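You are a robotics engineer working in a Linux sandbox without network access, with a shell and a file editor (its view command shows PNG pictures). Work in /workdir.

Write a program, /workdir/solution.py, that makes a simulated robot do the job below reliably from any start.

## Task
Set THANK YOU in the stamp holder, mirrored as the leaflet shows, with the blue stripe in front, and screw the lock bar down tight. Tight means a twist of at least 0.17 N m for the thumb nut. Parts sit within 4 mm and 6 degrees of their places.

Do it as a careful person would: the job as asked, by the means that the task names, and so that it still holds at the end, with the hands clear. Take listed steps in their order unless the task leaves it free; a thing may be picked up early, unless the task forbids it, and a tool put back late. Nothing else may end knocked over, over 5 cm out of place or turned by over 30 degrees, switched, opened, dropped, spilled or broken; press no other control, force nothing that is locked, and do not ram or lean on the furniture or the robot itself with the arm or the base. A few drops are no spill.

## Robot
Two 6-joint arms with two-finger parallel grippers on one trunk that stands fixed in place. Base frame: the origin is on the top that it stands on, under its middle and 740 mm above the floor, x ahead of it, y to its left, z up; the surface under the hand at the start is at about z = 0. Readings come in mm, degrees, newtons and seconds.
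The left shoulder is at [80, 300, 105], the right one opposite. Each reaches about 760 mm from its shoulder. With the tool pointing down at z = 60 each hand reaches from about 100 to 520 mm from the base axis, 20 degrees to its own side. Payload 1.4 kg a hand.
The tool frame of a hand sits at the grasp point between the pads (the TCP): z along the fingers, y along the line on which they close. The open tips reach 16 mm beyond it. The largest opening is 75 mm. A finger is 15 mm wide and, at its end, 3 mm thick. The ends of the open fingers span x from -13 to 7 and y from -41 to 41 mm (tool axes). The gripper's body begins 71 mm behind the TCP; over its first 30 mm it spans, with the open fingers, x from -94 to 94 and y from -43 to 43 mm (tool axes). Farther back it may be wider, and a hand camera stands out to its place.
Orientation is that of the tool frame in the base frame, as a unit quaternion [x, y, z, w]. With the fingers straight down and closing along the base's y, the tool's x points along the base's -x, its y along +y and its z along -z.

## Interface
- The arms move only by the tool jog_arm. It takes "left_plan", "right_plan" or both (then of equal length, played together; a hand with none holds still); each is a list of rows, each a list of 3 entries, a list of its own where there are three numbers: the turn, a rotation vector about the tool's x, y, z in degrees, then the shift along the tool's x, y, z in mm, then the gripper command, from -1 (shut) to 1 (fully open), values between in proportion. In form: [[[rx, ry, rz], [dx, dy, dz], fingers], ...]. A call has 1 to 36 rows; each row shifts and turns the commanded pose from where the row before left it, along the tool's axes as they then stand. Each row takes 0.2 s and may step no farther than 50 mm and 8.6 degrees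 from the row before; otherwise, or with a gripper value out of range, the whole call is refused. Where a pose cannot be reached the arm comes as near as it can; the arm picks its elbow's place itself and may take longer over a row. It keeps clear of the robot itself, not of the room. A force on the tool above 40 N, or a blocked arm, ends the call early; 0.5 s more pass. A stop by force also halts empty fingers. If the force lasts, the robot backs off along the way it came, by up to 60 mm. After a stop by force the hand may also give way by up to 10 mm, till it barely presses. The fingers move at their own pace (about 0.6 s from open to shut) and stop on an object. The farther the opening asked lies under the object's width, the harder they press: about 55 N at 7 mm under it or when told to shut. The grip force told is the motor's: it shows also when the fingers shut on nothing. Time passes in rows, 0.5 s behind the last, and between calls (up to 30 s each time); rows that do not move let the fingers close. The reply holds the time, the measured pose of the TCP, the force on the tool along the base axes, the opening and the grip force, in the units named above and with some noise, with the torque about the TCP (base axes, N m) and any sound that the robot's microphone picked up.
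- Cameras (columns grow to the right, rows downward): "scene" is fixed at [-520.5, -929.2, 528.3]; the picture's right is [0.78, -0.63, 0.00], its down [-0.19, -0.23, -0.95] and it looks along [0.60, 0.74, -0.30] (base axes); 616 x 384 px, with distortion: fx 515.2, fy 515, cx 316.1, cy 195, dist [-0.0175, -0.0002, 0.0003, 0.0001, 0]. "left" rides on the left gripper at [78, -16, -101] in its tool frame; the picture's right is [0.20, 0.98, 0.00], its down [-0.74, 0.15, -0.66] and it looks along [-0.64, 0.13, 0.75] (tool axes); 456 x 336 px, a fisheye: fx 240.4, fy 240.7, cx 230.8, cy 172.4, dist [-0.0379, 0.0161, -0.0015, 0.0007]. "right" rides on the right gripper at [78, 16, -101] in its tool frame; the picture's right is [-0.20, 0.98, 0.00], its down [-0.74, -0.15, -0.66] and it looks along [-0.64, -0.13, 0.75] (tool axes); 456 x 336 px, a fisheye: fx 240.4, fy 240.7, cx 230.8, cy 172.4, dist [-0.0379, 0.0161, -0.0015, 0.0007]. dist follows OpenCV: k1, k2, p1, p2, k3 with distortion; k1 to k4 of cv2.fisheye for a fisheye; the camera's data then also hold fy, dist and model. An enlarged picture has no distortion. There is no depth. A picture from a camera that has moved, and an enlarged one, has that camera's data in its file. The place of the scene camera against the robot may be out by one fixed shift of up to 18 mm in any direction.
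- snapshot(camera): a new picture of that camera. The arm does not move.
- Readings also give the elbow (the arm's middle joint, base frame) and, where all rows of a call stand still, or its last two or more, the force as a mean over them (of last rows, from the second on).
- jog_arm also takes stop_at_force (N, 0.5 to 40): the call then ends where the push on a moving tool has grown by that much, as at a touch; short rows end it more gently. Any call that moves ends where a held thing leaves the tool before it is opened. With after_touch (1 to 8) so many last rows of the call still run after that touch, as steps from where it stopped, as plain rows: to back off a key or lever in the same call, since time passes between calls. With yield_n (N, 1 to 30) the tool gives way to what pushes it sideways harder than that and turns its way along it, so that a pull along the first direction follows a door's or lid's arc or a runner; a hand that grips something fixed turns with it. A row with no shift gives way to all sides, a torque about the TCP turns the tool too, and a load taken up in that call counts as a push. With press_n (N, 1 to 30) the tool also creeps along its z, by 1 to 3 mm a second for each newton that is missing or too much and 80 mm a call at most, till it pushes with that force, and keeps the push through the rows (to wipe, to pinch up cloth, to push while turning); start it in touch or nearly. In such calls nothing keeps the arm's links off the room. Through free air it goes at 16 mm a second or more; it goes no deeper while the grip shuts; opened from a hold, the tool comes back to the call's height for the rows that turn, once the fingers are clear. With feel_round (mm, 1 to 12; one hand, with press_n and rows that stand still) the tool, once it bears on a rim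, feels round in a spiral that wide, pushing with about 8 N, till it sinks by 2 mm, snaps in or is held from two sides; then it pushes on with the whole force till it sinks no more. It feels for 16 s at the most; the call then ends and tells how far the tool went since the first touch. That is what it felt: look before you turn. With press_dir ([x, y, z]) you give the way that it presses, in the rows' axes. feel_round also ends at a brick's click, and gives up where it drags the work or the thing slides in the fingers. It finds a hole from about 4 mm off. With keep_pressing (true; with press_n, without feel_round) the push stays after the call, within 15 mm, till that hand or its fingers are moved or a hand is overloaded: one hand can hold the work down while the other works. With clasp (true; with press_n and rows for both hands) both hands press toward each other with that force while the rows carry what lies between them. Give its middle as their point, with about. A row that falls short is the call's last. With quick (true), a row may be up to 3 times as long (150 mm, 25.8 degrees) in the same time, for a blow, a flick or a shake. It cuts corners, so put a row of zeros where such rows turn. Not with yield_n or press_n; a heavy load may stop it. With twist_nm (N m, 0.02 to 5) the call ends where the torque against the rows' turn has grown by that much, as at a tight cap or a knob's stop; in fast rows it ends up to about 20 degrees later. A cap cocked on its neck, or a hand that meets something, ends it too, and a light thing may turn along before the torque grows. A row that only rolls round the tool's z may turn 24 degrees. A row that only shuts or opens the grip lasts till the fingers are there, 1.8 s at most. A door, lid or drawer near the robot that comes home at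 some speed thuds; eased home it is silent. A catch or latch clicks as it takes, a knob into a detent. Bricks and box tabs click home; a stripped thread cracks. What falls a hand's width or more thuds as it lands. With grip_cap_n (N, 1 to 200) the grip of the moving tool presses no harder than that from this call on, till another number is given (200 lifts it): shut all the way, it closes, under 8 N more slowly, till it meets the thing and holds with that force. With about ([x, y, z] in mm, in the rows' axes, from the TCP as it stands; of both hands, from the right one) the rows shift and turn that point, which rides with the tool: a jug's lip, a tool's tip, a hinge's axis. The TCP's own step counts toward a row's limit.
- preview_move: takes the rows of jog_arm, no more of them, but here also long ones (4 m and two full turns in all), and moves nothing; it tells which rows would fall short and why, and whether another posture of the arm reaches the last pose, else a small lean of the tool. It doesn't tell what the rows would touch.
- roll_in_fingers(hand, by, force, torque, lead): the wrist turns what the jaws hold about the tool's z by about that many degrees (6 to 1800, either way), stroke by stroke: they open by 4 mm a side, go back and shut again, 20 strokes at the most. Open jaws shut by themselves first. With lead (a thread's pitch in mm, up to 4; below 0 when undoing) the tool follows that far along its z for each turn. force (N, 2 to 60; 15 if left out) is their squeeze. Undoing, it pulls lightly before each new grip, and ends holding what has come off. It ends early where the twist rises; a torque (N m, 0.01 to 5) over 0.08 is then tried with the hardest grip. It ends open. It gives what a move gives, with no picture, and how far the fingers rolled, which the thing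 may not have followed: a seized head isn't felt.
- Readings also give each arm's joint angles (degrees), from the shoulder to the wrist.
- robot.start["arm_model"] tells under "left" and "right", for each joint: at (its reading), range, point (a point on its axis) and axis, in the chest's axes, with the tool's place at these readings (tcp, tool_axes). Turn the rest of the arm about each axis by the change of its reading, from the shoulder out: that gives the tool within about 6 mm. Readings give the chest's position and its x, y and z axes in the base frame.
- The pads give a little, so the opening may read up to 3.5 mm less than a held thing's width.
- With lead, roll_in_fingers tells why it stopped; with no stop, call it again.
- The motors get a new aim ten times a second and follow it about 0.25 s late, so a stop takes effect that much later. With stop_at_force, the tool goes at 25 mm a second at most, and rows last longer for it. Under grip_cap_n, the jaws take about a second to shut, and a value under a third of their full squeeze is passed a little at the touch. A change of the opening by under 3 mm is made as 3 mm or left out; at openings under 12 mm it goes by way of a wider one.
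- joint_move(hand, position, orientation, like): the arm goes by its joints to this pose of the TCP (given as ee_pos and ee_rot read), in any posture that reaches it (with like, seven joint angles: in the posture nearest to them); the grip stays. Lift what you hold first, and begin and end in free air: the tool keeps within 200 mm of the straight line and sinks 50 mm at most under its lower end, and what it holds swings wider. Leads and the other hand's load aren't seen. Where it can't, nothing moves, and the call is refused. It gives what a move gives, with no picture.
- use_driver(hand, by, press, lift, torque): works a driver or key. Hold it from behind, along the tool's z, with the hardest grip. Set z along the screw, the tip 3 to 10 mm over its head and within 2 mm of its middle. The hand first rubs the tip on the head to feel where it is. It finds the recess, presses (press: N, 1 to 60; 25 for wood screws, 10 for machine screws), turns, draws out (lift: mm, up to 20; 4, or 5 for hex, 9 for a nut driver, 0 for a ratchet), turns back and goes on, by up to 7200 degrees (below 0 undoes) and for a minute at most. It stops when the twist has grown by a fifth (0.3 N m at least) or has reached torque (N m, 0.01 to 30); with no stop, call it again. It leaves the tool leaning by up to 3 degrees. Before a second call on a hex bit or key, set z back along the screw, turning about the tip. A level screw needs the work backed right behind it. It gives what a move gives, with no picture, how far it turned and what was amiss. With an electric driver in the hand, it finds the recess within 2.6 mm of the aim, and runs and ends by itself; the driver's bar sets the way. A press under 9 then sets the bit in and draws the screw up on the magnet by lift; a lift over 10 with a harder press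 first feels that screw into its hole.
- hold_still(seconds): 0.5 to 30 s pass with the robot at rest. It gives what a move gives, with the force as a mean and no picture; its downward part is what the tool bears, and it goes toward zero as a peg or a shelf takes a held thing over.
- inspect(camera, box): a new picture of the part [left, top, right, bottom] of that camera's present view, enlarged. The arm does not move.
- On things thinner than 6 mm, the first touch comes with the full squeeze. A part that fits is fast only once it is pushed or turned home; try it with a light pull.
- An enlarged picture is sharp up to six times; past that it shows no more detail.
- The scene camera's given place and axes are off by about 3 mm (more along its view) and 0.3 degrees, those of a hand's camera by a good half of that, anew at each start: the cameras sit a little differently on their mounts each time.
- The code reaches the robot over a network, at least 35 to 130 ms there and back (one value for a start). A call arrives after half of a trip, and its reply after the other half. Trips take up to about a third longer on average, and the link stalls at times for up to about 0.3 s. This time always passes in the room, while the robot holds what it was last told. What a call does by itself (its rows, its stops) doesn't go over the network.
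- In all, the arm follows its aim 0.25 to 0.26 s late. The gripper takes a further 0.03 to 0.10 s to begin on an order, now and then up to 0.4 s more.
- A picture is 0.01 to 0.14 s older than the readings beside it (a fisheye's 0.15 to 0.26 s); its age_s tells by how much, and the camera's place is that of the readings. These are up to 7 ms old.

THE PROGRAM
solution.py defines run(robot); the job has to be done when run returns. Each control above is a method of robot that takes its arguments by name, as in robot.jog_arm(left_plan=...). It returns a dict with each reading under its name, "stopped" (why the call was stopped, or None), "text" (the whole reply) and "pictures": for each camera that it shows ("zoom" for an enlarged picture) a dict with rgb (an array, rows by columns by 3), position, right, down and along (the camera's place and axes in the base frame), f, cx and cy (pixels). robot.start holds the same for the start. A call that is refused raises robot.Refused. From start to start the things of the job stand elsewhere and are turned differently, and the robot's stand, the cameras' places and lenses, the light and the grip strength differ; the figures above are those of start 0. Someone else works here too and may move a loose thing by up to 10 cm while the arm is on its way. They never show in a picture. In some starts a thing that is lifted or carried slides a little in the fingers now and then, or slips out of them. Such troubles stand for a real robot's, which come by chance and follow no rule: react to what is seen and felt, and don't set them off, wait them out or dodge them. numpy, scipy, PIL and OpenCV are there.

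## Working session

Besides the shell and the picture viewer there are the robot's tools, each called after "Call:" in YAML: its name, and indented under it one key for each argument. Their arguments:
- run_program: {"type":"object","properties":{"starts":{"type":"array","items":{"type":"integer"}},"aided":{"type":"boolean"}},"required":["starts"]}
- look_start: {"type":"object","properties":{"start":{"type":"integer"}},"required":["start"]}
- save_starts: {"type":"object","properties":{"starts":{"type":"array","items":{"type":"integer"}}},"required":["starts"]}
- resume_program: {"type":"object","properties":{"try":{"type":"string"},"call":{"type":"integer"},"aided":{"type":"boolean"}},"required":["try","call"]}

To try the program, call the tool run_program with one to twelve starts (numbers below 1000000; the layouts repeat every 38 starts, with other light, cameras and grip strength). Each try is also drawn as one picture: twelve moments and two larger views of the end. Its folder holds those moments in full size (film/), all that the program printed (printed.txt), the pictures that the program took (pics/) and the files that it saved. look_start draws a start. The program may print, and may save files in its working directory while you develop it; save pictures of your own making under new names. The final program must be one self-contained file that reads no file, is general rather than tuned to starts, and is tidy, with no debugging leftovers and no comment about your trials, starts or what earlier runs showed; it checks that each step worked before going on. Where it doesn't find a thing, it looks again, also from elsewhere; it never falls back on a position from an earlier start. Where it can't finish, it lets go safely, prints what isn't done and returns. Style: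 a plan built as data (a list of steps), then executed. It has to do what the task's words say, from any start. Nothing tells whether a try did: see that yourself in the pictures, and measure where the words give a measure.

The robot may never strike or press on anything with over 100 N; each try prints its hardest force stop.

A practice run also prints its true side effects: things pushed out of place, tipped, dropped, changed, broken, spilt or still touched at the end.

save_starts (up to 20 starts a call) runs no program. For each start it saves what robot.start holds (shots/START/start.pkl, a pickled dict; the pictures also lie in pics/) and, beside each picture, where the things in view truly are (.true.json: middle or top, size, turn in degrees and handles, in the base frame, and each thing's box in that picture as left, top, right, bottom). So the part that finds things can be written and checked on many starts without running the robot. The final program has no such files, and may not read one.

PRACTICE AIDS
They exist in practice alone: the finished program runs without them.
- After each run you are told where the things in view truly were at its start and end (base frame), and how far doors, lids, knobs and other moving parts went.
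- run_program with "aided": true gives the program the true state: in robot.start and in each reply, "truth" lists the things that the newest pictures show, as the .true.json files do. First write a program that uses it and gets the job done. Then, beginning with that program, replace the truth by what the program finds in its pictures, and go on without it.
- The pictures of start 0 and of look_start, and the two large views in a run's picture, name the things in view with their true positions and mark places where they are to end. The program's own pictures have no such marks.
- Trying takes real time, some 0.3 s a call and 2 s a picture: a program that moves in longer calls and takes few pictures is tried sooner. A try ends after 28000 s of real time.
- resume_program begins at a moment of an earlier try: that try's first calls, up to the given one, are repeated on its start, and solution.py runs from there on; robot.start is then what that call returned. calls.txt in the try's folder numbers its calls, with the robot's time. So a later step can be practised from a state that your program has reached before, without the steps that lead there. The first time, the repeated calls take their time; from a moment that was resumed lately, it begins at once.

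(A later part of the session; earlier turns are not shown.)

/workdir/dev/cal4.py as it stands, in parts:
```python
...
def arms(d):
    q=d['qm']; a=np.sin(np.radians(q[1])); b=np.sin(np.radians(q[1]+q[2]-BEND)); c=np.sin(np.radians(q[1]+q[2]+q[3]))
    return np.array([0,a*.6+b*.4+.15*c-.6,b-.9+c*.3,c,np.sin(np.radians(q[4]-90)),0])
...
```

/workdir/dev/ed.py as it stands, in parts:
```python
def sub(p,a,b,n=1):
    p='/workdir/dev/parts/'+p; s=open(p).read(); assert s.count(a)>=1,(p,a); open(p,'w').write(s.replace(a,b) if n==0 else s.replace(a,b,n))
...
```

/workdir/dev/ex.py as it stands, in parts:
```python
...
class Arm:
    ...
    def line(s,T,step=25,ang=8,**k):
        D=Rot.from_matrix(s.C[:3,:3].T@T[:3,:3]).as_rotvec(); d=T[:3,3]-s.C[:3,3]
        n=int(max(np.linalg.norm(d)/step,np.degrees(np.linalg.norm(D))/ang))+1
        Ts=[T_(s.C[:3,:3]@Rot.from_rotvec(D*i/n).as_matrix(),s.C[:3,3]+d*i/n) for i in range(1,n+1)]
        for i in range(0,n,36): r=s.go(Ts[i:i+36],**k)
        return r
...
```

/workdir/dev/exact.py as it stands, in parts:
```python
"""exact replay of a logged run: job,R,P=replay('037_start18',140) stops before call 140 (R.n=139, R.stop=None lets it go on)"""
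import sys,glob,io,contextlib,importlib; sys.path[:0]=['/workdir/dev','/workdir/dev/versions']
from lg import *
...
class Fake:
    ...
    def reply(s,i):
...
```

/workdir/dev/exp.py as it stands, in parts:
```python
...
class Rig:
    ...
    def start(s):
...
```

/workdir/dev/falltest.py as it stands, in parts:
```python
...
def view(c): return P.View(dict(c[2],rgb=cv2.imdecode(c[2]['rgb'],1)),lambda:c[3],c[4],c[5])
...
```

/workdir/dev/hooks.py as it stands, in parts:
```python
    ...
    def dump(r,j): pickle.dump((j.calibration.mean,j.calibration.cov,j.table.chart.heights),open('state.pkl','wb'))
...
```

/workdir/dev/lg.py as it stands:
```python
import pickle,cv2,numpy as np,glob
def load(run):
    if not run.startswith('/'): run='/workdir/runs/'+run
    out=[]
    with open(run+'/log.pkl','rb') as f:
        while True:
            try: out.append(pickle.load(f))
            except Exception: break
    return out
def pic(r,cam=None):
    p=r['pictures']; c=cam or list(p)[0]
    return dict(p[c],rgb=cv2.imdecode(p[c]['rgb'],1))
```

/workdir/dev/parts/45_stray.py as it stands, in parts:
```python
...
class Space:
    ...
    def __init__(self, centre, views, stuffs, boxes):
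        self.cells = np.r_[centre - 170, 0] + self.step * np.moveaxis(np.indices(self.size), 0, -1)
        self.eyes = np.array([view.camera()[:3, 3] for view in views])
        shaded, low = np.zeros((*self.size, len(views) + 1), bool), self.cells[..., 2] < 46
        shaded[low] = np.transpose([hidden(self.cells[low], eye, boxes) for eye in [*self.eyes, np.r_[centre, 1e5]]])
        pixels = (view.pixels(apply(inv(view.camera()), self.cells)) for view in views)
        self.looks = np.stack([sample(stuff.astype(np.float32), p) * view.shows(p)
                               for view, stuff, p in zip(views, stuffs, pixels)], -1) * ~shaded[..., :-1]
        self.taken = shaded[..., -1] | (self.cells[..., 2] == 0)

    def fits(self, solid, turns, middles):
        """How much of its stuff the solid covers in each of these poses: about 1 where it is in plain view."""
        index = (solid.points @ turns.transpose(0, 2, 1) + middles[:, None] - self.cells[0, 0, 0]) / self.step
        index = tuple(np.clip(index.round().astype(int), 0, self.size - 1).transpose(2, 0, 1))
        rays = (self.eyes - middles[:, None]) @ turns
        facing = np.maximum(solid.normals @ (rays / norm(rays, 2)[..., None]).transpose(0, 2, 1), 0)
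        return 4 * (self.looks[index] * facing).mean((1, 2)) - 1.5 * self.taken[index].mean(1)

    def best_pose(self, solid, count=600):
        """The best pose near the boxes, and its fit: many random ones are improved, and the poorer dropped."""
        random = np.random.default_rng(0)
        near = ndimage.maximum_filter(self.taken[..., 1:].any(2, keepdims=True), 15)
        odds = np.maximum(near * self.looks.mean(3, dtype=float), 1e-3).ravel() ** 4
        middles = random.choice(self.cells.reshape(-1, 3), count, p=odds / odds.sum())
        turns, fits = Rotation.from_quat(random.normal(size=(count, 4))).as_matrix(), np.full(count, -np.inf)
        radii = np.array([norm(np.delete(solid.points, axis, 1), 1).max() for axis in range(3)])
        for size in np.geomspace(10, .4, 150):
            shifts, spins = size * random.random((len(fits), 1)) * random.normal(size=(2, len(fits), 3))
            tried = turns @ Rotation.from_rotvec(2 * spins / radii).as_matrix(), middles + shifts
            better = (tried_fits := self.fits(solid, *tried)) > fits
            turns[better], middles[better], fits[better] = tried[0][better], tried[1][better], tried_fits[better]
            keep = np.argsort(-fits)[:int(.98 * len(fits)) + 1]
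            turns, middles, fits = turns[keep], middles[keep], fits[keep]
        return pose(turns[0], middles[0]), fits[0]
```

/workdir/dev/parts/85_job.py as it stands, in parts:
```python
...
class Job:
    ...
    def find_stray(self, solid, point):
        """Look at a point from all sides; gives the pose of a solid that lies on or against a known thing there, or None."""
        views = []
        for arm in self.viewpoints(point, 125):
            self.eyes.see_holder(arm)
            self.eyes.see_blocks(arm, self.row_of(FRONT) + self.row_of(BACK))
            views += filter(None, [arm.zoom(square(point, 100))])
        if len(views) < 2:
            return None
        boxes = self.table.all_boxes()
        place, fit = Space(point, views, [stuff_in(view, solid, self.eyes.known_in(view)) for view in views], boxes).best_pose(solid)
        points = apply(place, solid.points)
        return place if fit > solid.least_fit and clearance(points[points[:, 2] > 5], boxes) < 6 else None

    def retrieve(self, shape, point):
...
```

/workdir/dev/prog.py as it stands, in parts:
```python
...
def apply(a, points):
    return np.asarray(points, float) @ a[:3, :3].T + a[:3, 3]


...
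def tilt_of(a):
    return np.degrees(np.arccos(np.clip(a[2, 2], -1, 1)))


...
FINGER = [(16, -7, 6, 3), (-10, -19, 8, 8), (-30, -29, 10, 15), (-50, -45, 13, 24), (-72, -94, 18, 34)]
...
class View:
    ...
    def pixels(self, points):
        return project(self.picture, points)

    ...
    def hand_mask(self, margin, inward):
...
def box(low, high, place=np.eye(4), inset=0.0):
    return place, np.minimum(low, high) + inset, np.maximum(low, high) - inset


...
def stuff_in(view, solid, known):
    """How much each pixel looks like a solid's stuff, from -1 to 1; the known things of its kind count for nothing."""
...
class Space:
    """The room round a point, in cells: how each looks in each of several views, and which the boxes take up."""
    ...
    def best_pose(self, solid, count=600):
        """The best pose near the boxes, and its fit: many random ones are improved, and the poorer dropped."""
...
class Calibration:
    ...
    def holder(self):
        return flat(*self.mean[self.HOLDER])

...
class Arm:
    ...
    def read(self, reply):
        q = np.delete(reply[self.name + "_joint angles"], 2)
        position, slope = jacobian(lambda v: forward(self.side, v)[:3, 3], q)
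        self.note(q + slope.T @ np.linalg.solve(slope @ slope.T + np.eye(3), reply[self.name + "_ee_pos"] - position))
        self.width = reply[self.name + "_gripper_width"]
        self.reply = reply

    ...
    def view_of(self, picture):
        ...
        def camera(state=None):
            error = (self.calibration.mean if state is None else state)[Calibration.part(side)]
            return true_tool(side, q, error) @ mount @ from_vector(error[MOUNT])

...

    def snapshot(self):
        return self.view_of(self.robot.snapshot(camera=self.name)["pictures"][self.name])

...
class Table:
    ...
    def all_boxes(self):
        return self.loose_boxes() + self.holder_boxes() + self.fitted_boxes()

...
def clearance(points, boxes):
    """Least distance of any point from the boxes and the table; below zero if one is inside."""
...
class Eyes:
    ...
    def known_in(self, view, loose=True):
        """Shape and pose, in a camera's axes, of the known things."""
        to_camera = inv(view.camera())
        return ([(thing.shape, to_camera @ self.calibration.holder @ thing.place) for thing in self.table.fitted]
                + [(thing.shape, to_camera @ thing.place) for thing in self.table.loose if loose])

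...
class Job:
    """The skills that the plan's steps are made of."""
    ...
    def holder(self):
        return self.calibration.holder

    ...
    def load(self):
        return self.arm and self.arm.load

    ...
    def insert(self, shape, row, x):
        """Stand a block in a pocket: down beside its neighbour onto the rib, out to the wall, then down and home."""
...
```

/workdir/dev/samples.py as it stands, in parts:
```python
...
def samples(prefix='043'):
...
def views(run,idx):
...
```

View /tmp/a.png

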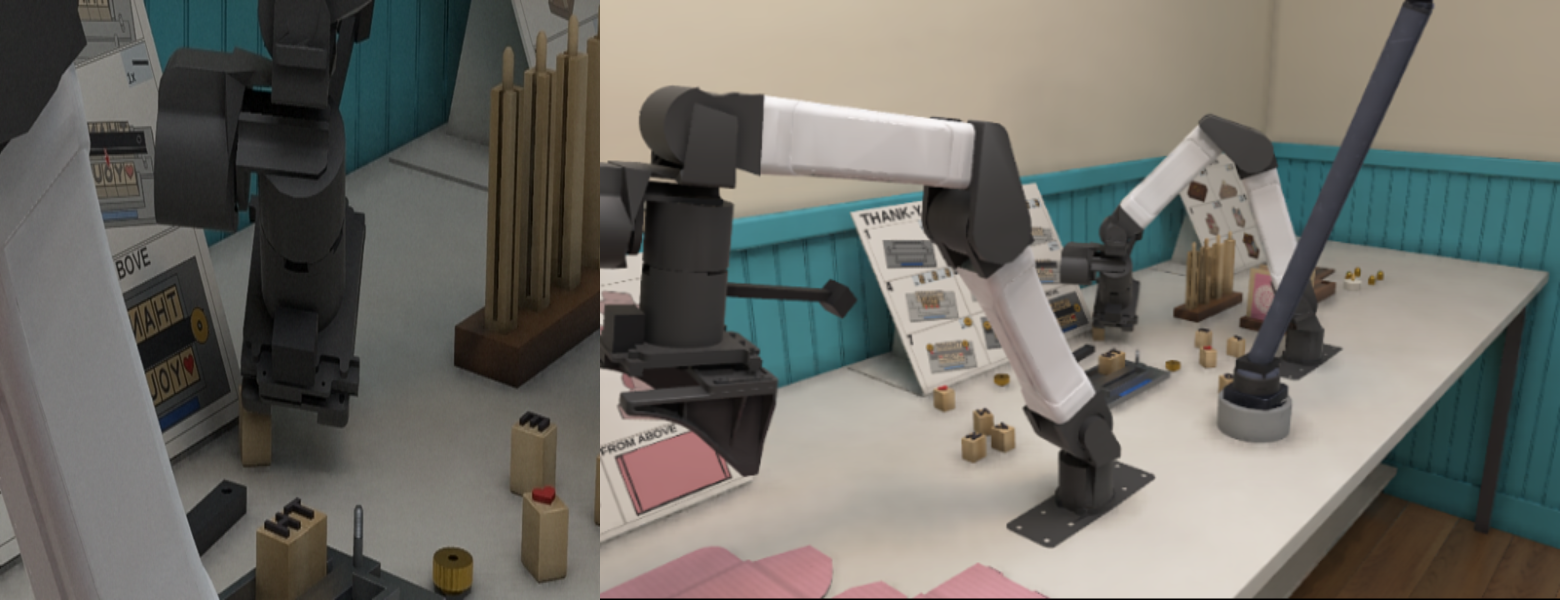

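```bash
cd /workdir && grep -n "^FINGER" -B2 -A4 dev/parts/*.py; grep -n "FINGER" dev/parts/*.py; cat > solution.py <<'EOF'
import numpy as np, cv2, pickle
from scipy.spatial.transform import Rotation as Ro
def run(robot):
    cam=robot.start['pictures']['scene']; out=[]
    target=np.array([330,-294,230.]); d=np.array(cam['position'])-target; az=np.degrees(np.arctan2(d[1],d[0])); el=np.degrees(np.arctan2(d[2],np.hypot(*d[:2])))
    robot.jog_arm(right_plan=[[[0,0,0],[0,0,-30],1]]*3)
    for k,(turn,g) in enumerate(((90,1),(90,-1),(180,1))):
        R=Ro.from_euler('z',az+turn,degrees=True)*Ro.from_quat([0,1,0,0])
        if turn==90: R=R*Ro.from_euler('x',el,degrees=True)
        robot.joint_move(hand='right',position=target.tolist(),orientation=R.as_quat().tolist())
        r=robot.jog_arm(right_plan=[[[0,0,0],[0,0,0],g]]*5)
        c=np.array(r['right_ee_pos'])+Ro.from_quat(r['right_ee_rot']).apply((-20,0,-70))-cam['position']
        u,v=cam['cx']+cam['f']*(c@cam['right'])/(c@cam['along']),cam['cy']+cam['f']*(c@cam['down'])/(c@cam['along']); h=130*cam['f']/(c@cam['along'])
        z=robot.inspect(camera='scene',box=[int(u-h),int(v-h),int(u+h),int(v+h)])['pictures']['zoom']
        out.append((dict(z),r['right_ee_pos'],r['right_ee_rot'],r['right_gripper_width']))
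        pickle.dump(out,open('hand.pkl','wb'))
EOF
```

```text
dev/parts/20_view.py-2-
dev/parts/20_view.py-3-# A finger along the tool's z: where, its edges in x, and its thickness.
dev/parts/20_view.py:4:FINGER = [(16, -7, 6, 3), (-10, -19, 8, 8), (-30, -29, 10, 15), (-50, -45, 13, 24), (-72, -94, 18, 34)]
dev/parts/20_view.py-5-PALM = corners((-94, -47, -100), (16, 47, -68))
dev/parts/20_view.py-6-
dev/parts/20_view.py-7-
dev/parts/20_view.py-8-def camera_pose(picture):
dev/parts/20_view.py:4:FINGER = [(16, -7, 6, 3), (-10, -19, 8, 8), (-30, -29, 10, 15), (-50, -45, 13, 24), (-72, -94, 18, 34)]
dev/parts/20_view.py:54:        for side, sections in itertools.product((-1, 1), zip(FINGER, FINGER[1:])):
dev/parts/75_plan.py:14:    sections = [np.interp(heights, [row[0] for row in FINGER[::-1]], [row[k] for row in FINGER[::-1]]) for k in (1, 2, 3)]
```

Call:
run_program:
  starts: [0]
  aided: true

```text
start 0: the program crashed; ended at 1 s after 2 calls; force stops 0; side effects: none; picture: runs/046_start0/film.png
truly, at the start (base frame, mm): stamp holder middle [281.0, -29.0, 21.0], turned -105.0 degrees; letter t block middle [376.0, -195.0, 17.0], turned 177.0 degrees; letter h block middle [194.0, 128.0, 17.0], turned -5.0 degrees; letter a block middle [337.0, -156.0, 17.0], turned 85.0 degrees; letter n block middle [267.0, 137.0, 17.0], turned 168.0 degrees; letter k block middle [423.0, 110.0, 17.0], turned 116.0 degrees; heart block middle [161.0, 195.0, 17.0], turned -11.0 degrees; letter y block middle [176.0, 33.0, 17.0], turned -17.0 degrees; letter o block middle [410.0, -335.0, 17.0], turned 3.0 degrees; letter u block middle [241.0, 293.0, 17.0], turned -25.0 degrees; heart block middle [294.0, -188.0, 17.0], turned 23.0 degrees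; lock bar middle [392.0, -84.0, 6.0], turned -92.0 degrees; thumb nut middle [62.0, -64.0, 7.0], turned 60.0 degrees; lantern post middle [385.0, -433.0, 80.0], turned 90.0 degrees; letter e block middle [275.0, -295.0, 17.0], turned -87.0 degrees; letter v block middle [275.0, 215.0, 17.0], turned -89.0 degrees
truly, at the end (base frame, mm): stamp holder middle [281.0, -29.0, 21.0], turned -105.0 degrees; letter t block middle [376.0, -195.0, 17.0], turned 177.0 degrees; letter h block middle [194.0, 128.0, 17.0], turned -5.0 degrees; letter a block middle [337.0, -156.0, 17.0], turned 85.0 degrees; letter n block middle [267.0, 137.0, 17.0], turned 168.0 degrees; letter k block middle [423.0, 110.0, 17.0], turned 116.0 degrees; heart block middle [161.0, 195.0, 17.0], turned -11.0 degrees; letter y block middle [176.0, 33.0, 17.0], turned -17.0 degrees; letter o block middle [410.0, -335.0, 17.0], turned 3.0 degrees; letter u block middle [241.0, 293.0, 17.0], turned -25.0 degrees; heart block middle [294.0, -188.0, 17.0], turned 23.0 degrees; lock bar middle [392.0, -84.0, 6.0], turned -92.0 degrees; thumb nut middle [62.0, -64.0, 7.0], turned 60.0 degrees; lantern post middle [385.0, -433.0, 80.0], turned 90.0 degrees; letter v block middle [275.0, 215.0, 17.0], turned -89.0 degrees; letter e block middle [275.0, -295.0, 17.0], turned -87.0 degrees
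Traceback (most recent call last):
  File "solution.py", line 10, in run
    robot.joint_move(hand='right',position=target.tolist(),orientation=R.as_quat().tolist())
    ~~~~~~~~~~~~~~~~^^^^^^^^^^^^^^^^^^^^^^^^^^^^^^^^^^^^^^^^^^^^^^^^^^^^^^^^^^^^^^^^^^^^^^^^
Refused: it found no way there; nothing moved
```

```bash
cd /workdir && cat > solution.py <<'EOF'
import numpy as np, cv2, pickle
from scipy.spatial.transform import Rotation as Ro
def run(robot):
    cam=robot.start['pictures']['scene']; out=[]
    robot.jog_arm(right_plan=[[[0,0,0],[0,0,-30],1]]*3)
    for turn,g in ((45,1),(0,-1),(-90,1)):
        robot.jog_arm(right_plan=[[[0,0,turn/6],[0,0,0],g]]*6)
        r=robot.jog_arm(right_plan=[[[0,0,0],[0,0,0],g]]*5)
        c=np.array(r['right_ee_pos'])+Ro.from_quat(r['right_ee_rot']).apply((-20,0,-70))-cam['position']
        u,v=cam['cx']+cam['f']*(c@cam['right'])/(c@cam['along']),cam['cy']+cam['f']*(c@cam['down'])/(c@cam['along']); h=130*cam['f']/(c@cam['along'])
        z=robot.inspect(camera='scene',box=[int(u-h),int(v-h),int(u+h),int(v+h)])['pictures']['zoom']
        out.append((dict(z),r['right_ee_pos'],r['right_ee_rot'],r['right_gripper_width']))
        pickle.dump(out,open('hand.pkl','wb'))
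EOF
```

```text
(no output)
```

Call:
run_program:
  starts: [0]
  aided: true

```text
start 0: the program ran to its end; ended at 12 s after 10 calls; force stops 0; side effects: none; picture: runs/047_start0/film.png
truly, at the start (base frame, mm): stamp holder middle [281.0, -29.0, 21.0], turned -105.0 degrees; letter t block middle [376.0, -195.0, 17.0], turned 177.0 degrees; letter h block middle [194.0, 128.0, 17.0], turned -5.0 degrees; letter a block middle [337.0, -156.0, 17.0], turned 85.0 degrees; letter n block middle [267.0, 137.0, 17.0], turned 168.0 degrees; letter k block middle [423.0, 110.0, 17.0], turned 116.0 degrees; heart block middle [161.0, 195.0, 17.0], turned -11.0 degrees; letter y block middle [176.0, 33.0, 17.0], turned -17.0 degrees; letter o block middle [410.0, -335.0, 17.0], turned 3.0 degrees; letter u block middle [241.0, 293.0, 17.0], turned -25.0 degrees; heart block middle [294.0, -188.0, 17.0], turned 23.0 degrees; lock bar middle [392.0, -84.0, 6.0], turned -92.0 degrees; thumb nut middle [62.0, -64.0, 7.0], turned 60.0 degrees; lantern post middle [385.0, -433.0, 80.0], turned 90.0 degrees; letter e block middle [275.0, -295.0, 17.0], turned -87.0 degrees; letter v block middle [275.0, 215.0, 17.0], turned -89.0 degrees
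truly, at the end (base frame, mm): stamp holder middle [281.0, -29.0, 21.0], turned -105.0 degrees; letter t block middle [376.0, -195.0, 17.0], turned 177.0 degrees; letter h block middle [194.0, 128.0, 17.0], turned -5.0 degrees; letter a block middle [337.0, -156.0, 17.0], turned 85.0 degrees; letter n block middle [267.0, 137.0, 17.0], turned 168.0 degrees; letter k block middle [423.0, 110.0, 17.0], turned 116.0 degrees; heart block middle [161.0, 195.0, 17.0], turned -11.0 degrees; letter y block middle [176.0, 33.0, 17.0], turned -17.0 degrees; letter o block middle [410.0, -335.0, 17.0], turned 3.0 degrees; letter u block middle [241.0, 293.0, 17.0], turned -25.0 degrees; heart block middle [294.0, -188.0, 17.0], turned 23.0 degrees; lock bar middle [392.0, -84.0, 6.0], turned -92.0 degrees; thumb nut middle [62.0, -64.0, 7.0], turned 60.0 degrees; thumb nut middle [178.0, -180.0, 7.0], turned 131.0 degrees; lantern post middle [385.0, -433.0, 80.0], turned 90.0 degrees; letter v block middle [275.0, 215.0, 17.0], turned -89.0 degrees
```

```bash
cd /workdir && cat > /tmp/t.py <<'EOF'
import pickle,numpy as np,cv2
from scipy.spatial.transform import Rotation as Ro
ims=[]
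for z,p,q,w in pickle.load(open('runs/047_start0/hand.pkl','rb')):
    R=Ro.from_quat(q); print(R.inv().apply(np.array(z['position'])-p).round(),w)
    ims.append(cv2.resize((255*(z['rgb'][...,::-1]/255.)**.6).astype(np.uint8),(600,600)))
cv2.imwrite('/tmp/a.png',np.hstack(ims))
EOF
python /tmp/t.py
```

```text
[  227. -1105.  -361.] 74.9
[  222. -1105.  -361.] 0.0
[1110.  179. -364.] 74.9
```

View /tmp/a.png

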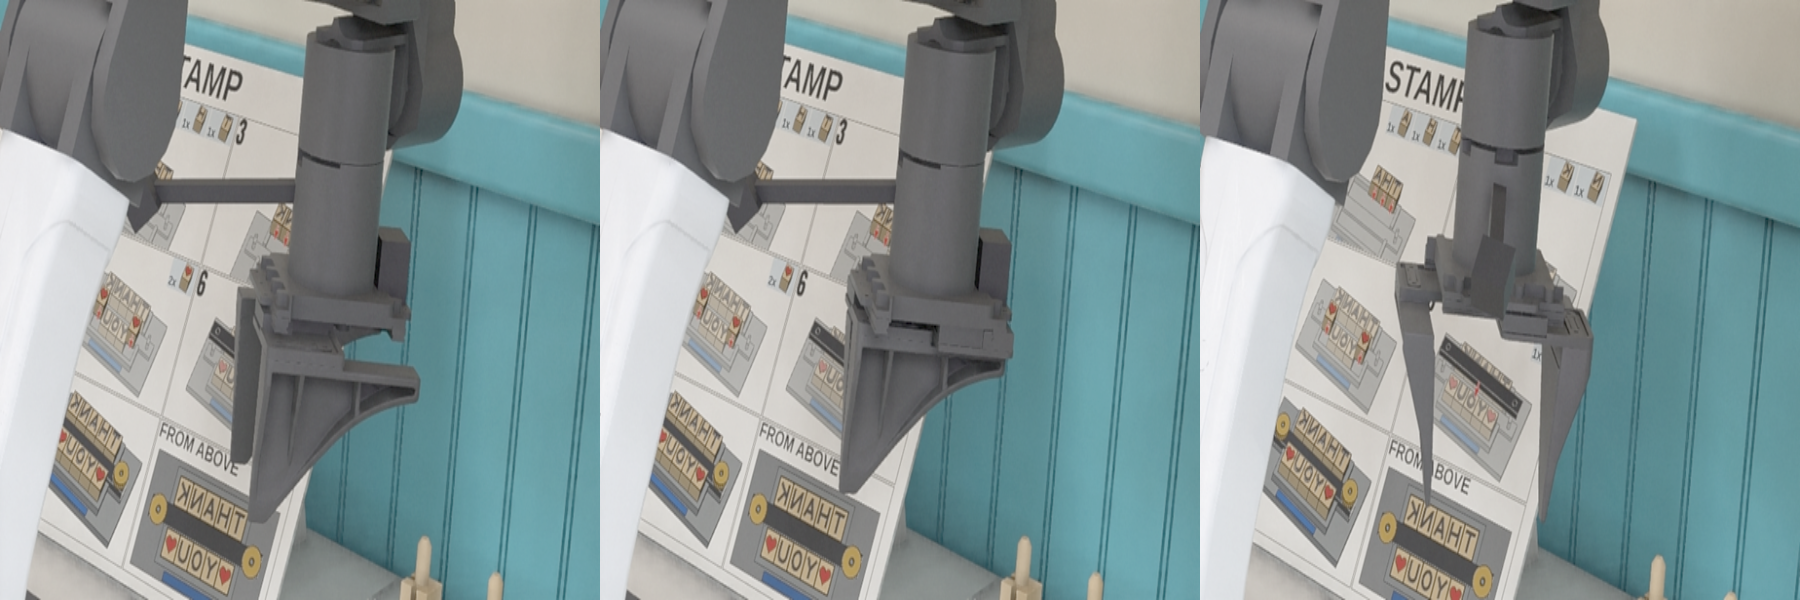

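```bash
cd /workdir && cat > /tmp/t.py <<'EOF'
import pickle,numpy as np,cv2
from scipy.spatial.transform import Rotation as Ro
ims=[]
for z,p,q,w in pickle.load(open('runs/047_start0/hand.pkl','rb'))[:2]:
    R=Ro.from_quat(q); K=4
    x,zz=np.meshgrid(np.arange(50,-130,-1/K),np.arange(-130,40,1/K))
    c=R.apply(np.stack([x,0*x-w/2-4,zz],-1).reshape(-1,3))+p-np.array(z['position'])
    u=z['cx']+z['f']*(c@z['right'])/(c@z['along']); v=z['cy']+z['f']*(c@z['down'])/(c@z['along'])
    im=cv2.remap((255*(z['rgb'][...,::-1]/255.)**.6).astype(np.uint8),u.reshape(x.shape).astype('f4'),v.reshape(x.shape).astype('f4'),cv2.INTER_CUBIC)
    for g in range(40,-130,-20): cv2.line(im,((50-g)*K,0),((50-g)*K,999),(0,0,255),1); cv2.putText(im,str(g),((50-g)*K,12),0,.45,(0,0,255))
    for g in range(-120,40,20): cv2.line(im,(0,(g+130)*K),(999,(g+130)*K),(0,0,255),1); cv2.putText(im,str(g),(0,(g+130)*K),0,.45,(0,0,255))
    ims.append(im)
cv2.imwrite('/tmp/a.png',np.hstack(ims))
EOF
python /tmp/t.py
```

```text
(no output)
```

View /tmp/a.png

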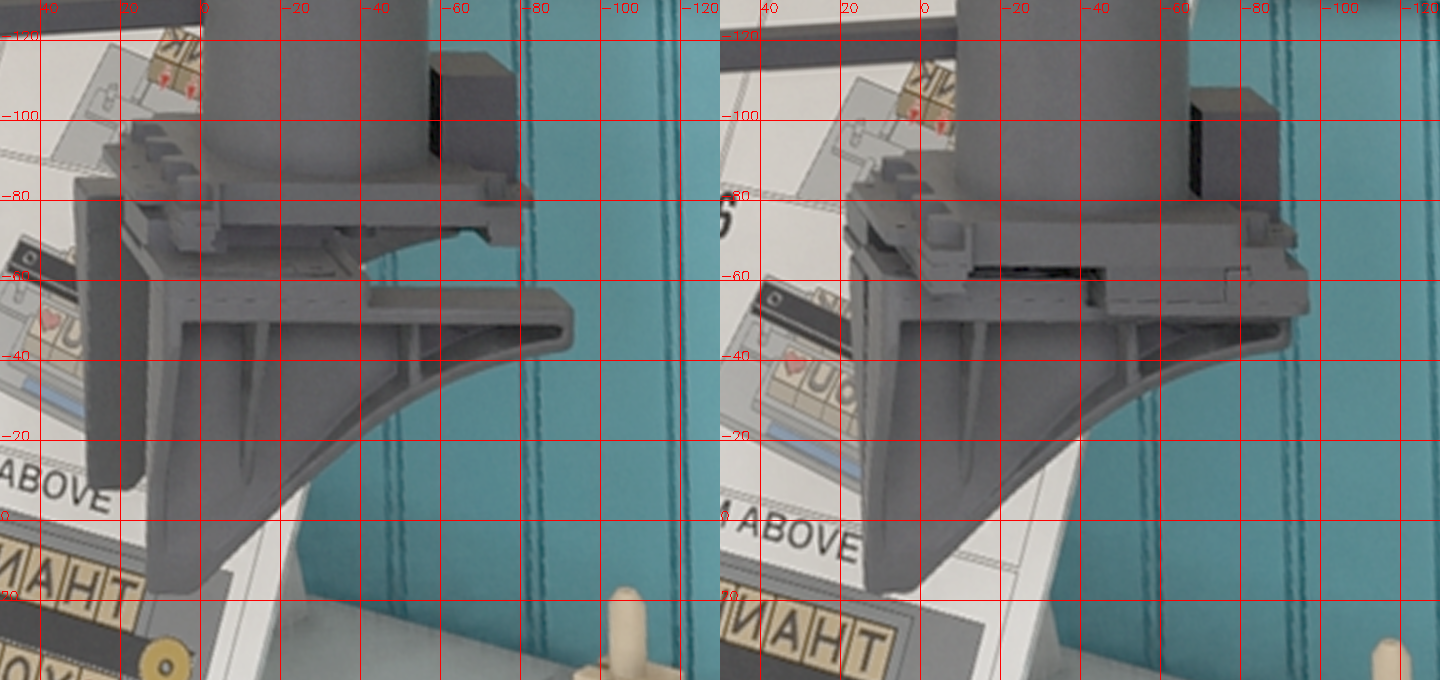

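```bash
cd /workdir && sed -n 36,66p dev/parts/20_view.py; cat > /tmp/t.py <<'EOF'
import sys; sys.path.insert(0,'/workdir/dev')
from exact import *
import prog as P
R=Fake('044_start52',None); j=P.Job(R); ims=[]
old=list(P.FINGER); new=[(16,-7,6,3),(-10,-29,8,8),(-30,-54,10,15),(-46,-94,13,22),(-72,-94,18,34)]
for i in [i for i,l in enumerate(R.L) if l[0]=='snapshot' and i>400][:40:13]:
    cam=R.L[i][1]['camera']; arm=j.arms[cam=='right']; j.calibration.mean=R.L[i][3]['mean'].copy(); j.calibration.moved=lambda *a:None
    k=max(k for k in range(i) if cam+'_gripper_width' in R.L[k][2]); arm.read(R.L[k][2])
    im=None
    for F,col in ((old,(0,0,255)),(new,(0,255,0))):
        P.FINGER[:]=F; v=arm.view_of(list(R.reply(i)['pictures'].values())[0])
        if im is None: im=(255*(v.picture['rgb'][...,::-1]/255.)**.6).astype(np.uint8).copy()
        cv2.drawContours(im,cv2.findContours(v.hand_mask(0,0),cv2.RETR_LIST,cv2.CHAIN_APPROX_NONE)[0],-1,col,1)
    ims.append(im)
cv2.imwrite('/tmp/a.png',cv2.resize(np.hstack(ims[:3]),None,fx=1.25,fy=1.25))
EOF
python /tmp/t.py
```

```text
        self.size = np.array(picture["rgb"].shape[1::-1])
        self.rgb = cv2.GaussianBlur(picture["rgb"].astype(np.float32), (0, 0), 0.7) + 8
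        self.grain = 2.5 * np.median(abs(np.log(self.rgb[2:, :, 1] / self.rgb[:-2, :, 1])))
        self.hand = self.hand_mask(2.5, 2.5)

    def pixels(self, points):
        return project(self.picture, points)

    def fill(self, mask, points):
        """Mark the outline of a convex body given in the camera's axes."""
        outline = np.clip(self.pixels(points), -5000, 5000).round().astype(np.int32)
        cv2.fillConvexPoly(mask, cv2.convexHull(outline), 1)

    def blank(self):
        return np.zeros(self.size[::-1], np.uint8)

    def hand_mask(self, margin, inward):
        mask = self.blank()
        for side, sections in itertools.product((-1, 1), zip(FINGER, FINGER[1:])):
            self.fill(mask, apply(self.tool, [[x, side * (self.width / 2 + y), z + margin]
                                              for z, back, front, thick in sections
                                              for x in (back - margin, front + margin)
                                              for y in (-inward, thick + margin)]))
        self.fill(mask, apply(self.tool, PALM))
        return mask

    def shows(self, pixels):
        index = np.clip(pixels.round().astype(int), 0, self.size - 1)
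        return (pixels > 2).all(-1) & (pixels < self.size - 3).all(-1) & (self.hand[index[..., 1], index[..., 0]] == 0)
```

View /tmp/a.png

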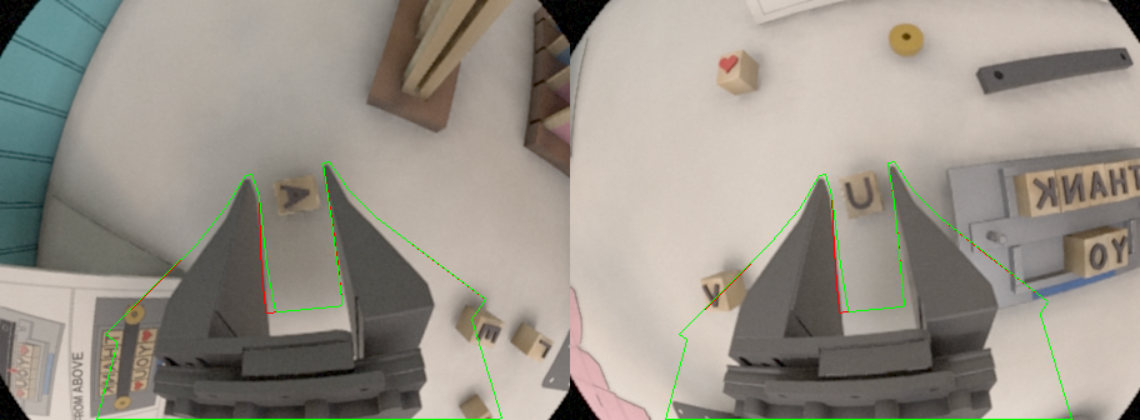

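```bash
cd /workdir && cat dev/plantest.py | head -40; cat > dev/stray2.py <<'EOF'
"""stray2.py RUN name first last -> replays find_stray on logged pictures"""
import sys; sys.path.insert(0,'/workdir/dev')
from samples import *
run,name,a,b=sys.argv[1],sys.argv[2],int(sys.argv[3]),int(sys.argv[4])
L=Fake(run,None).L; idx=[i for i in range(a,b+1) if L[i][0]=='inspect' and (i==b or L[i+1][0] not in('inspect','snapshot'))]
j,vs=views(run,idx); shape=dict(P.BLOCKS,bar=P.BAR,nut=P.NUT)[name]; solid=P.SOLIDS[shape]
st=[P.stuff_in(v,solid,j.eyes.known_in(v)) for v in vs]; boxes=j.table.all_boxes()
place,w=P.Space(j.holder[:2,3],vs,st,boxes).best_pose(solid); pts=P.apply(place,solid.points)
print(idx,(P.inv(j.holder)@place)[:3,3].round(),'tilt',round(P.tilt_of(place)),'fit %.2f'%w,'cl %.1f'%P.clearance(pts[pts[:,2]>5],boxes))
ims=[]
for v,s in zip(vs,st):
    im=v.picture['rgb'][...,::-1].copy(); cv2.polylines(im,[cv2.convexHull(v.pixels(P.apply(P.inv(v.camera()),pts)).round().astype(np.int32))],True,(0,255,0),1)
    ims.append(cv2.resize(np.vstack([im,cv2.cvtColor((s*127+127).astype(np.uint8),cv2.COLOR_GRAY2BGR)]),(300,600)))
cv2.imwrite('/tmp/a.png',np.hstack(ims))
EOF
python dev/stray2.py 044_start43 heart 988 1033
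```

```text
"""offline: plans on true layouts with drawn arm errors"""
import sys,pickle,time; sys.path.insert(0,'/workdir/dev')
import numpy as np, prog as P, hard
np.set_printoptions(precision=1,suppress=True,linewidth=200)
def setup(i,seed):
    class R: start=pickle.load(open(f'/workdir/shots/{i}/start.pkl','rb'))
    j=P.Job(R); rng=np.random.default_rng(seed)
    if seed:
        for s in (1,-1):
            e=P.ERROR_MEAN+rng.normal(size=P.ERRORS)*P.ERROR_SPREAD*.7; e[9]=2-3*e[3]*0+rng.normal()*8
            j.calibration.mean[j.calibration.part(s)]=e
    class C(P.Chart):
        def __init__(s):
            s.heights=np.zeros((95,180)); s.heights[72:]=200
            s.widened={m:s.heights for m in (0,10,30)}
    j.table.chart=C()
    for t in hard.layout(i):
        if 'centre' not in t or 'yaw' not in t: continue
        n=t['name'].replace('letter ','').replace(' block','').replace('lock ','').replace('thumb ','')
        p=P.flat(*t['centre'][:2],t['yaw'])
        if 'holder' in n:
            H=p@P.shift(y=3.5); j.calibration.mean[-3:]=H[0,3],H[1,3],t['yaw'] if abs(P.wrap(t['yaw']+90))<30 else -90
        sh=P.BLOCKS.get(n) or P.BLOCKS.get(n.upper()) or {'bar':P.BAR,'nut':P.NUT}.get(n)
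        if sh and not any(P.apart(p,o.place)<5 for o in j.table.loose): j.table.loose.append(P.Thing(sh,p,1))
    return j
def descr(m):
    g=m.grasp; t=g.pose@P.tool_down(0,0,0,0); d=P.to_vector(P.inv(g.pose)@g.reach)
    q=g.arm.joints_for(m.source@g.reach)
    gaps=[P.gap_to_robot(g.arm.side,q+s*P.BREAKAWAY) for s in (0,1.4,-1.4)]
    return '%s turn%.0f tilt%.0f sway%.0f eff%.1f gaps%s room%.0f %s'%(g.arm.name[0],P.yaw_of(t),P.tilt_of(t),d[0],m.effort,np.round(gaps).astype(int),P.joint_room(q),'' if m.last else 'DETOUR'),min(gaps)
if __name__=='__main__':
  for i in map(int,sys.argv[2:]):
    for seed in range(int(sys.argv[1])):
        j=setup(i,seed)
        for th in j.table.loose:
            if th.shape.name in P.SPARE_LETTERS: continue
            x,y=th.place[:2,3]
            dp=np.hypot(x,y); db=np.hypot(max(abs(x-60)-45,0),max(abs(abs(y)-300)-116,0))
            if not(dp<150 or db<70 or x<20): continue
            goal={'nut':P.shift(70,0,36),'bar':P.shift(z=36)}.get(th.shape.name,P.shift(0,21,12))
[998, 1004, 1011, 1021, 1027, 1033] [ -1. 150. 112.] tilt 171 fit 0.36 cl 86.5
```

View /tmp/a.png

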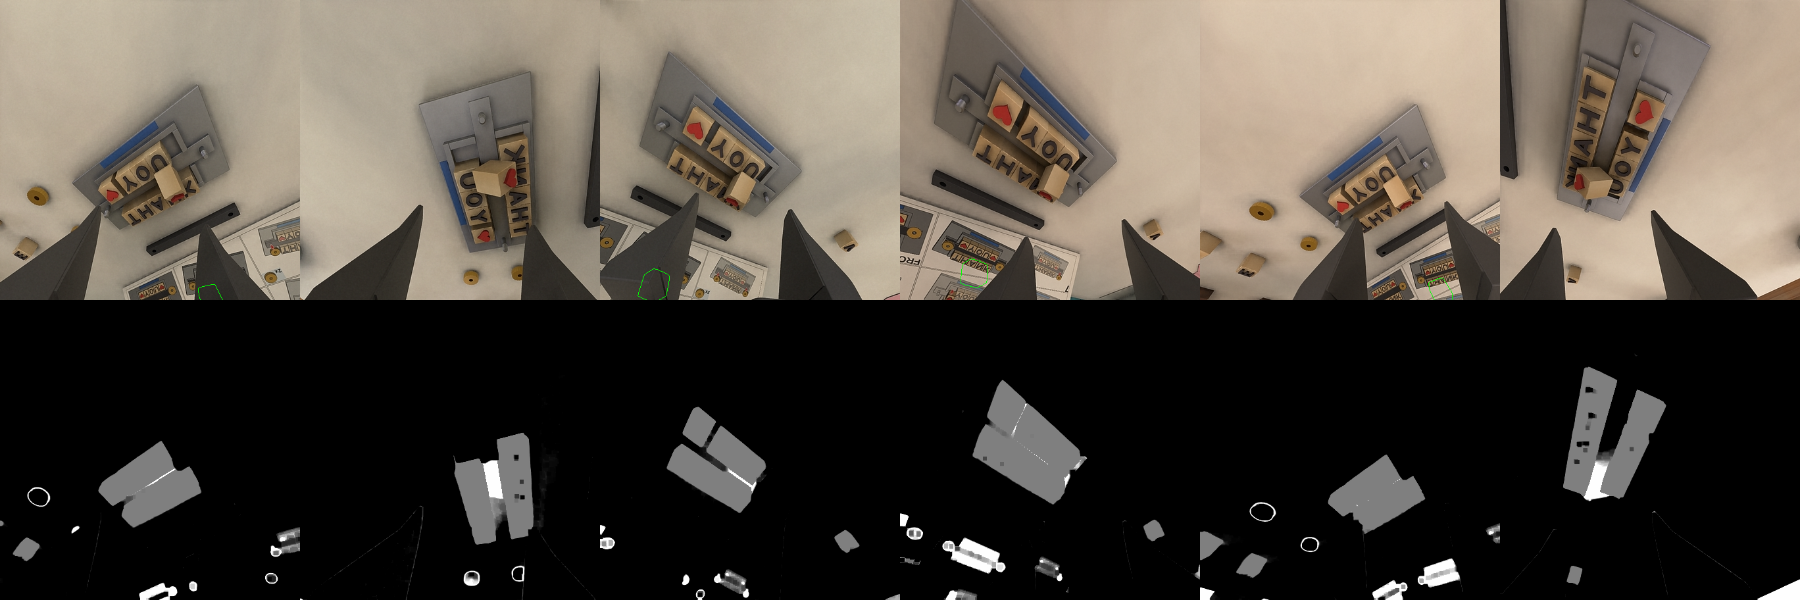

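```bash
cd /workdir && cat > /tmp/e.py <<'EOF'
import sys; sys.path.insert(0,'/workdir/dev')
from ed import *
sub('45_stray.py','''        self.taken = shaded[..., -1] | (self.cells[..., 2] == 0)
''','''        self.taken, self.beside = shaded[..., -1] | (self.cells[..., 2] == 0), ndimage.maximum_filter(shaded[..., -1], 7)
''')
sub('45_stray.py','''about 1 where it is in plain view."""''','''about 1 in plain view and against a box."""''')
sub('45_stray.py','''- 1.5 * self.taken[index].mean(1)''','''- 1.5 * self.taken[index].mean(1) - ~self.beside[index].any(1)''')
sub('45_stray.py','''        near = ndimage.maximum_filter(self.taken[..., 1:].any(2, keepdims=True), 15)
        odds = np.maximum(near * self.looks''','''        odds = np.maximum(ndimage.maximum_filter(self.beside, 11) * self.looks''')
sub('45_stray.py','The best pose near the boxes, and its fit','The best pose of the solid, and its fit')
sub('85_job.py','''        boxes = self.table.all_boxes()
        place, fit = Space(point, views, [stuff_in(view, solid, self.eyes.known_in(view)) for view in views], boxes).best_pose(solid)
        points = apply(place, solid.points)
        return place if fit > solid.least_fit and clearance(points[points[:, 2] > 5], boxes) < 6 else None
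''','''        stuffs = [stuff_in(view, solid, self.eyes.known_in(view)) for view in views]
        place, fit = Space(point, views, stuffs, self.table.all_boxes()).best_pose(solid)
        return place if fit > solid.least_fit else None
''')
sub('20_view.py','FINGER = [(16, -7, 6, 3), (-10, -19, 8, 8), (-30, -29, 10, 15), (-50, -45, 13, 24), (-72, -94, 18, 34)]','FINGER = [(16, -7, 6, 3), (-10, -19, 8, 8), (-30, -29, 10, 15), (-50, -45, 13, 24), (-72, -94, 18, 34)]')
EOF
python /tmp/e.py; python dev/build.py; python dev/stray2.py 044_start43 heart 988 1033; python dev/stray2.py 044_start43 heart 1135 1178;python dev/stray2.py 044_start43 heart 1283 1326
```

```text
[998, 1004, 1011, 1021, 1027, 1033] [-22.  -1.  52.] tilt 90 fit 0.23 cl 0.9
[1141, 1148, 1154, 1164, 1171, 1178] [-23.   1.  49.] tilt 90 fit 0.26 cl 0.6
[1290, 1297, 1304, 1313, 1320, 1326] [-23.  -2.  52.] tilt 134 fit 0.25 cl -0.1
```

View /tmp/a.png

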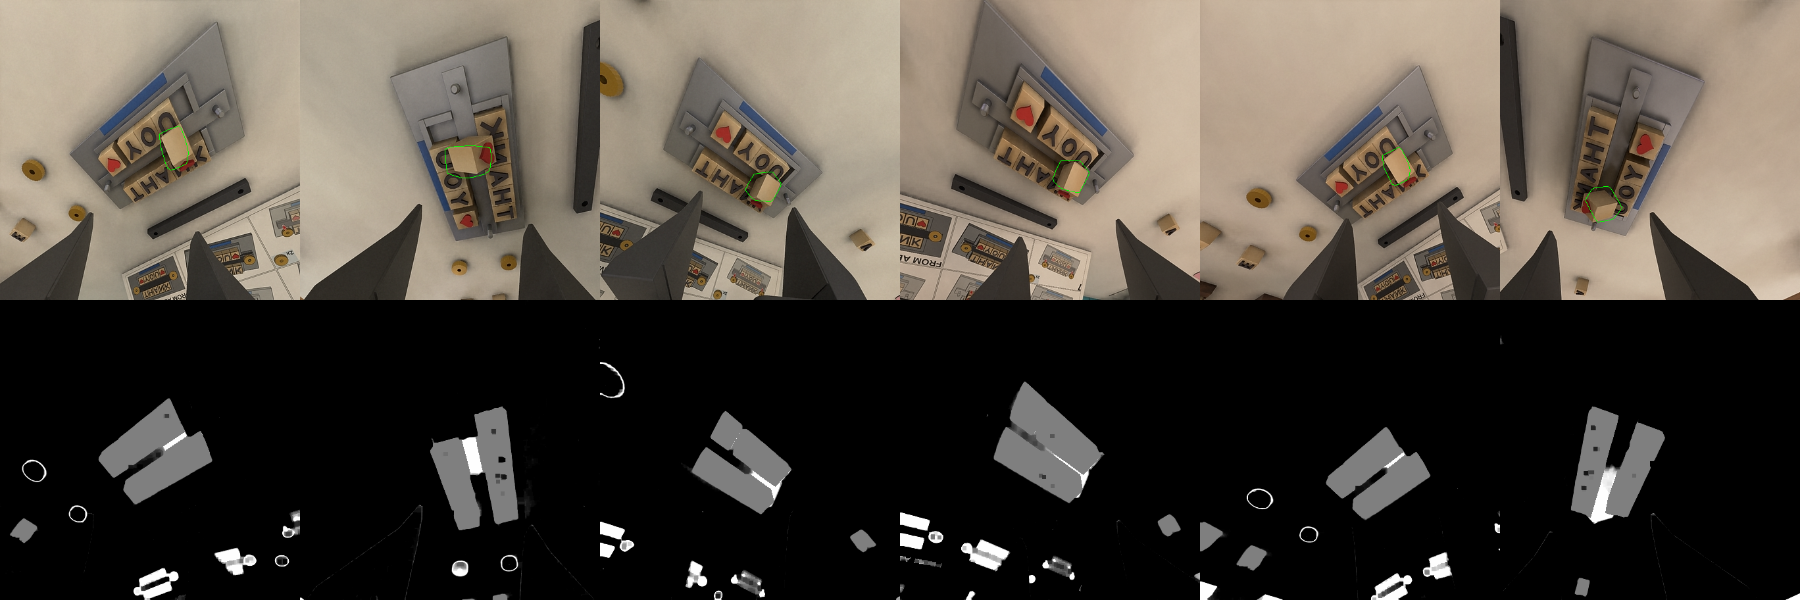

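```bash
cd /workdir && cat > /tmp/t.py <<'EOF'
import sys; sys.path.insert(0,'/workdir/dev')
from samples import *
S=samples('043')
for k,name in [(3,'T'),(5,'T'),(23,'T'),(25,'T'),(17,'T'),(0,'nut'),(7,'nut'),(18,'nut'),(21,'nut'),(13,'nut'),(21,'bar'),(18,'bar'),(0,'bar'),(3,'bar')]:
    run,_,idx,t,alls=S[k]; j,vs=views(run,idx); solid=P.SOLIDS[dict(P.BLOCKS,bar=P.BAR,nut=P.NUT)[name]]
    place,w=P.Space(j.holder[:2,3],vs,[P.stuff_in(v,solid,j.eyes.known_in(v)) for v in vs],j.table.all_boxes()).best_pose(solid)
    print(k,run,name,'%.2f'%w,(P.inv(j.holder)@place)[:3,3].round(),flush=True)
EOF
python /tmp/t.py
```

```text
3 043_start10 T 0.00 [180.  28.  32.]
5 043_start11 T -0.11 [ 18. -24.  54.]
23 043_start7 T -0.09 [ -63. -141.   28.]
25 043_start9 T 0.03 [ 154. -119.   31.]
17 043_start4 T 0.02 [ -3. -21.  34.]
0 043_start0 nut -0.00 [193. -93.  22.]
7 043_start2 nut 0.00 [  59. -153.   46.]
18 043_start5 nut -0.08 [146.  12.  23.]
21 043_start6 nut -0.64 [83. -3. 31.]
13 043_start37 nut 0.00 [-119. -162.   42.]
21 043_start6 bar -0.11 [ 10.   2. 106.]
18 043_start5 bar -0.18 [28. 71. 82.]
0 043_start0 bar -0.15 [17.  4. 92.]
3 043_start10 bar -0.20 [ 4. -0. 45.]
```

```bash
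cd /workdir && awk '/= set H/{f=1} /= set A/{f=0} f' runs/044_start56/out.txt | grep -v -E " (holder|load|at|blocks) " | cut -c1-140 | head -48; grep -B6 "set N: out of" runs/044_start38/out.txt | cut -c1-140;  grep -B8 -A8 "to the front: stopped" runs/044_start56/out.txt | cut -c1-140
```

```text
 264  402 ===== set H
 264  402 move H left turn 180 lean -20 sway 0 (136 295 -148) -> (335 44 -101) effort 17.3 last
 271  415   blocked 19 31
 272  415   blocked 28 31
 273  415   blocked 24 31
 274  415   blocked 29 31
 275  415   blocked 29 31
 276  415   blocked 29 31
 277  415   blocked 28 31
 277  415 move H left turn 90 lean -30 sway 14 (136 295 -148) -> (210 0 120) effort 19.6 DETOUR
 279  418   blocked 29 31
 280  418   blocked 29 31
 281  418   blocked 29 31
 282  418   blocked 29 31
 283  418   blocked 29 31
 283  418 move H left turn 90 lean -20 sway 14 (136 295 -148) -> (210 0 90) effort 23.1 DETOUR
 285  421   blocked 29 31
 286  421   blocked 22 31
 287  421   blocked 29 31
 288  421   blocked 26 31
 289  421   blocked 29 31
 290  421   blocked 29 31
 291  421   blocked 29 31
 291  421 move H left turn 0 lean -30 sway 0 (136 295 32) -> (210 0 -150) effort 26.1 DETOUR
 293  423   blocked 29 31
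 294  423   blocked 29 31
 295  423   blocked 29 31
 296  423   blocked 28 31
 297  423   blocked 29 31
 297  423 move H left turn 0 lean -10 sway -14 (136 295 32) -> (210 0 0) effort 29.3 DETOUR
 299  426   blocked 29 31
 300  426   blocked 20 31
 301  426   blocked 27 31
 302  426   blocked 29 31
 303  426   blocked 24 31
 304  426   blocked 28 31
 305  426   blocked 29 31
 306  426   blocked 29 31
 307  426   blocked 29 31
 307  426 move H right turn 0 lean 20 sway -28 (136 295 32) -> (210 0 0) effort 29.8 DETOUR
 312  432   blocked 22 31
 313  432   blocked 25 31
 314  432   blocked 23 31
 315  432   blocked 25 31
 316  432   blocked 27 31
 317  432   blocked 28 31
 318  432   blocked 29 31
 319  432   blocked 28 31
 536  805  blocks T 40.8 t[41 22 29 y0 t0] H 20.7 h[21 23 29 y-180 t0] A 0.4 a[0 22 29 y0 t0]
 537  805  STRAY block [-41.   17.6  33.1] t93 fit 1.00 TRUE n[-41 19 31 y-180 t88]
 537  805  pinch right [  0.    0.  164.1  41.1  17.9 -44.1] w 32
 544  836   holder 0.42 0.69 s1.4 [-0.1 -0.4  0.2  1.  -0.   0.4] 
 548  850   slid [-0.3  0.3  0.   0.4  0.2  3. ]
 553  858   load 0.57 0.82 s0.0 [-4.7 24.3  8.6 -8.1  1.3  0.9] [-1.8 23.6  1.6 -7.1  1.   0.2]
set N: out of reach
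 174  210   at [162.5 125.    0.8]
 176  213  set down (160 125 180) tilt 0
 176  213  stroke left (180, 340)
 181  220   holder 0.61 0.77 s0.8 [ 0.  -0.1  0.1 -0.2  0.   0.3] 
 190  253   holder 0.61 0.74 s1.8 [-0.9 -0.2 -3.3  0.5  0.1 -0.5] 
 190  253  stroke left (0, 30)
 195  263   holder 0.58 0.78 s0.5 [ 0.1  0.1  0.   0.3 -0.   0.1] 
   #199 jog_arm: stopped in row 19 (left hand): the held thing left the tool; the commanded pose is now the measured one
turn the blue stripe to the front: stopped in row 19 (left hand): the held thing left the tool; the commanded pose is now the measured one
 199  277 RECOVER
 204  284  stroke left (0, 20)
 211  288   find_holder left 0.66 0.83 s0.7 [ 0.2 -0.   0.3 -0.8  0.1 -0.3] (318 69 -118)
 211  288   holder 0.66 0.83 s0.7 [ 0.2 -0.   0.3 -0.8  0.1 -0.3] 
 219  313   holder 0.61 0.78 s0.4 [-0.2  0.  -0.3 -0.6 -0.1 -0. ] 
 219  313  stroke left (0, 10)
 224  317   holder 0.58 0.78 s0.7 [ 0.2 -0.1 -0.   0.4  0.2 -0.1] 
 233  341   holder 0.58 0.78 s0.4 [ 0.2 -0.  -0.4  0.6  0.   0. ] 
```

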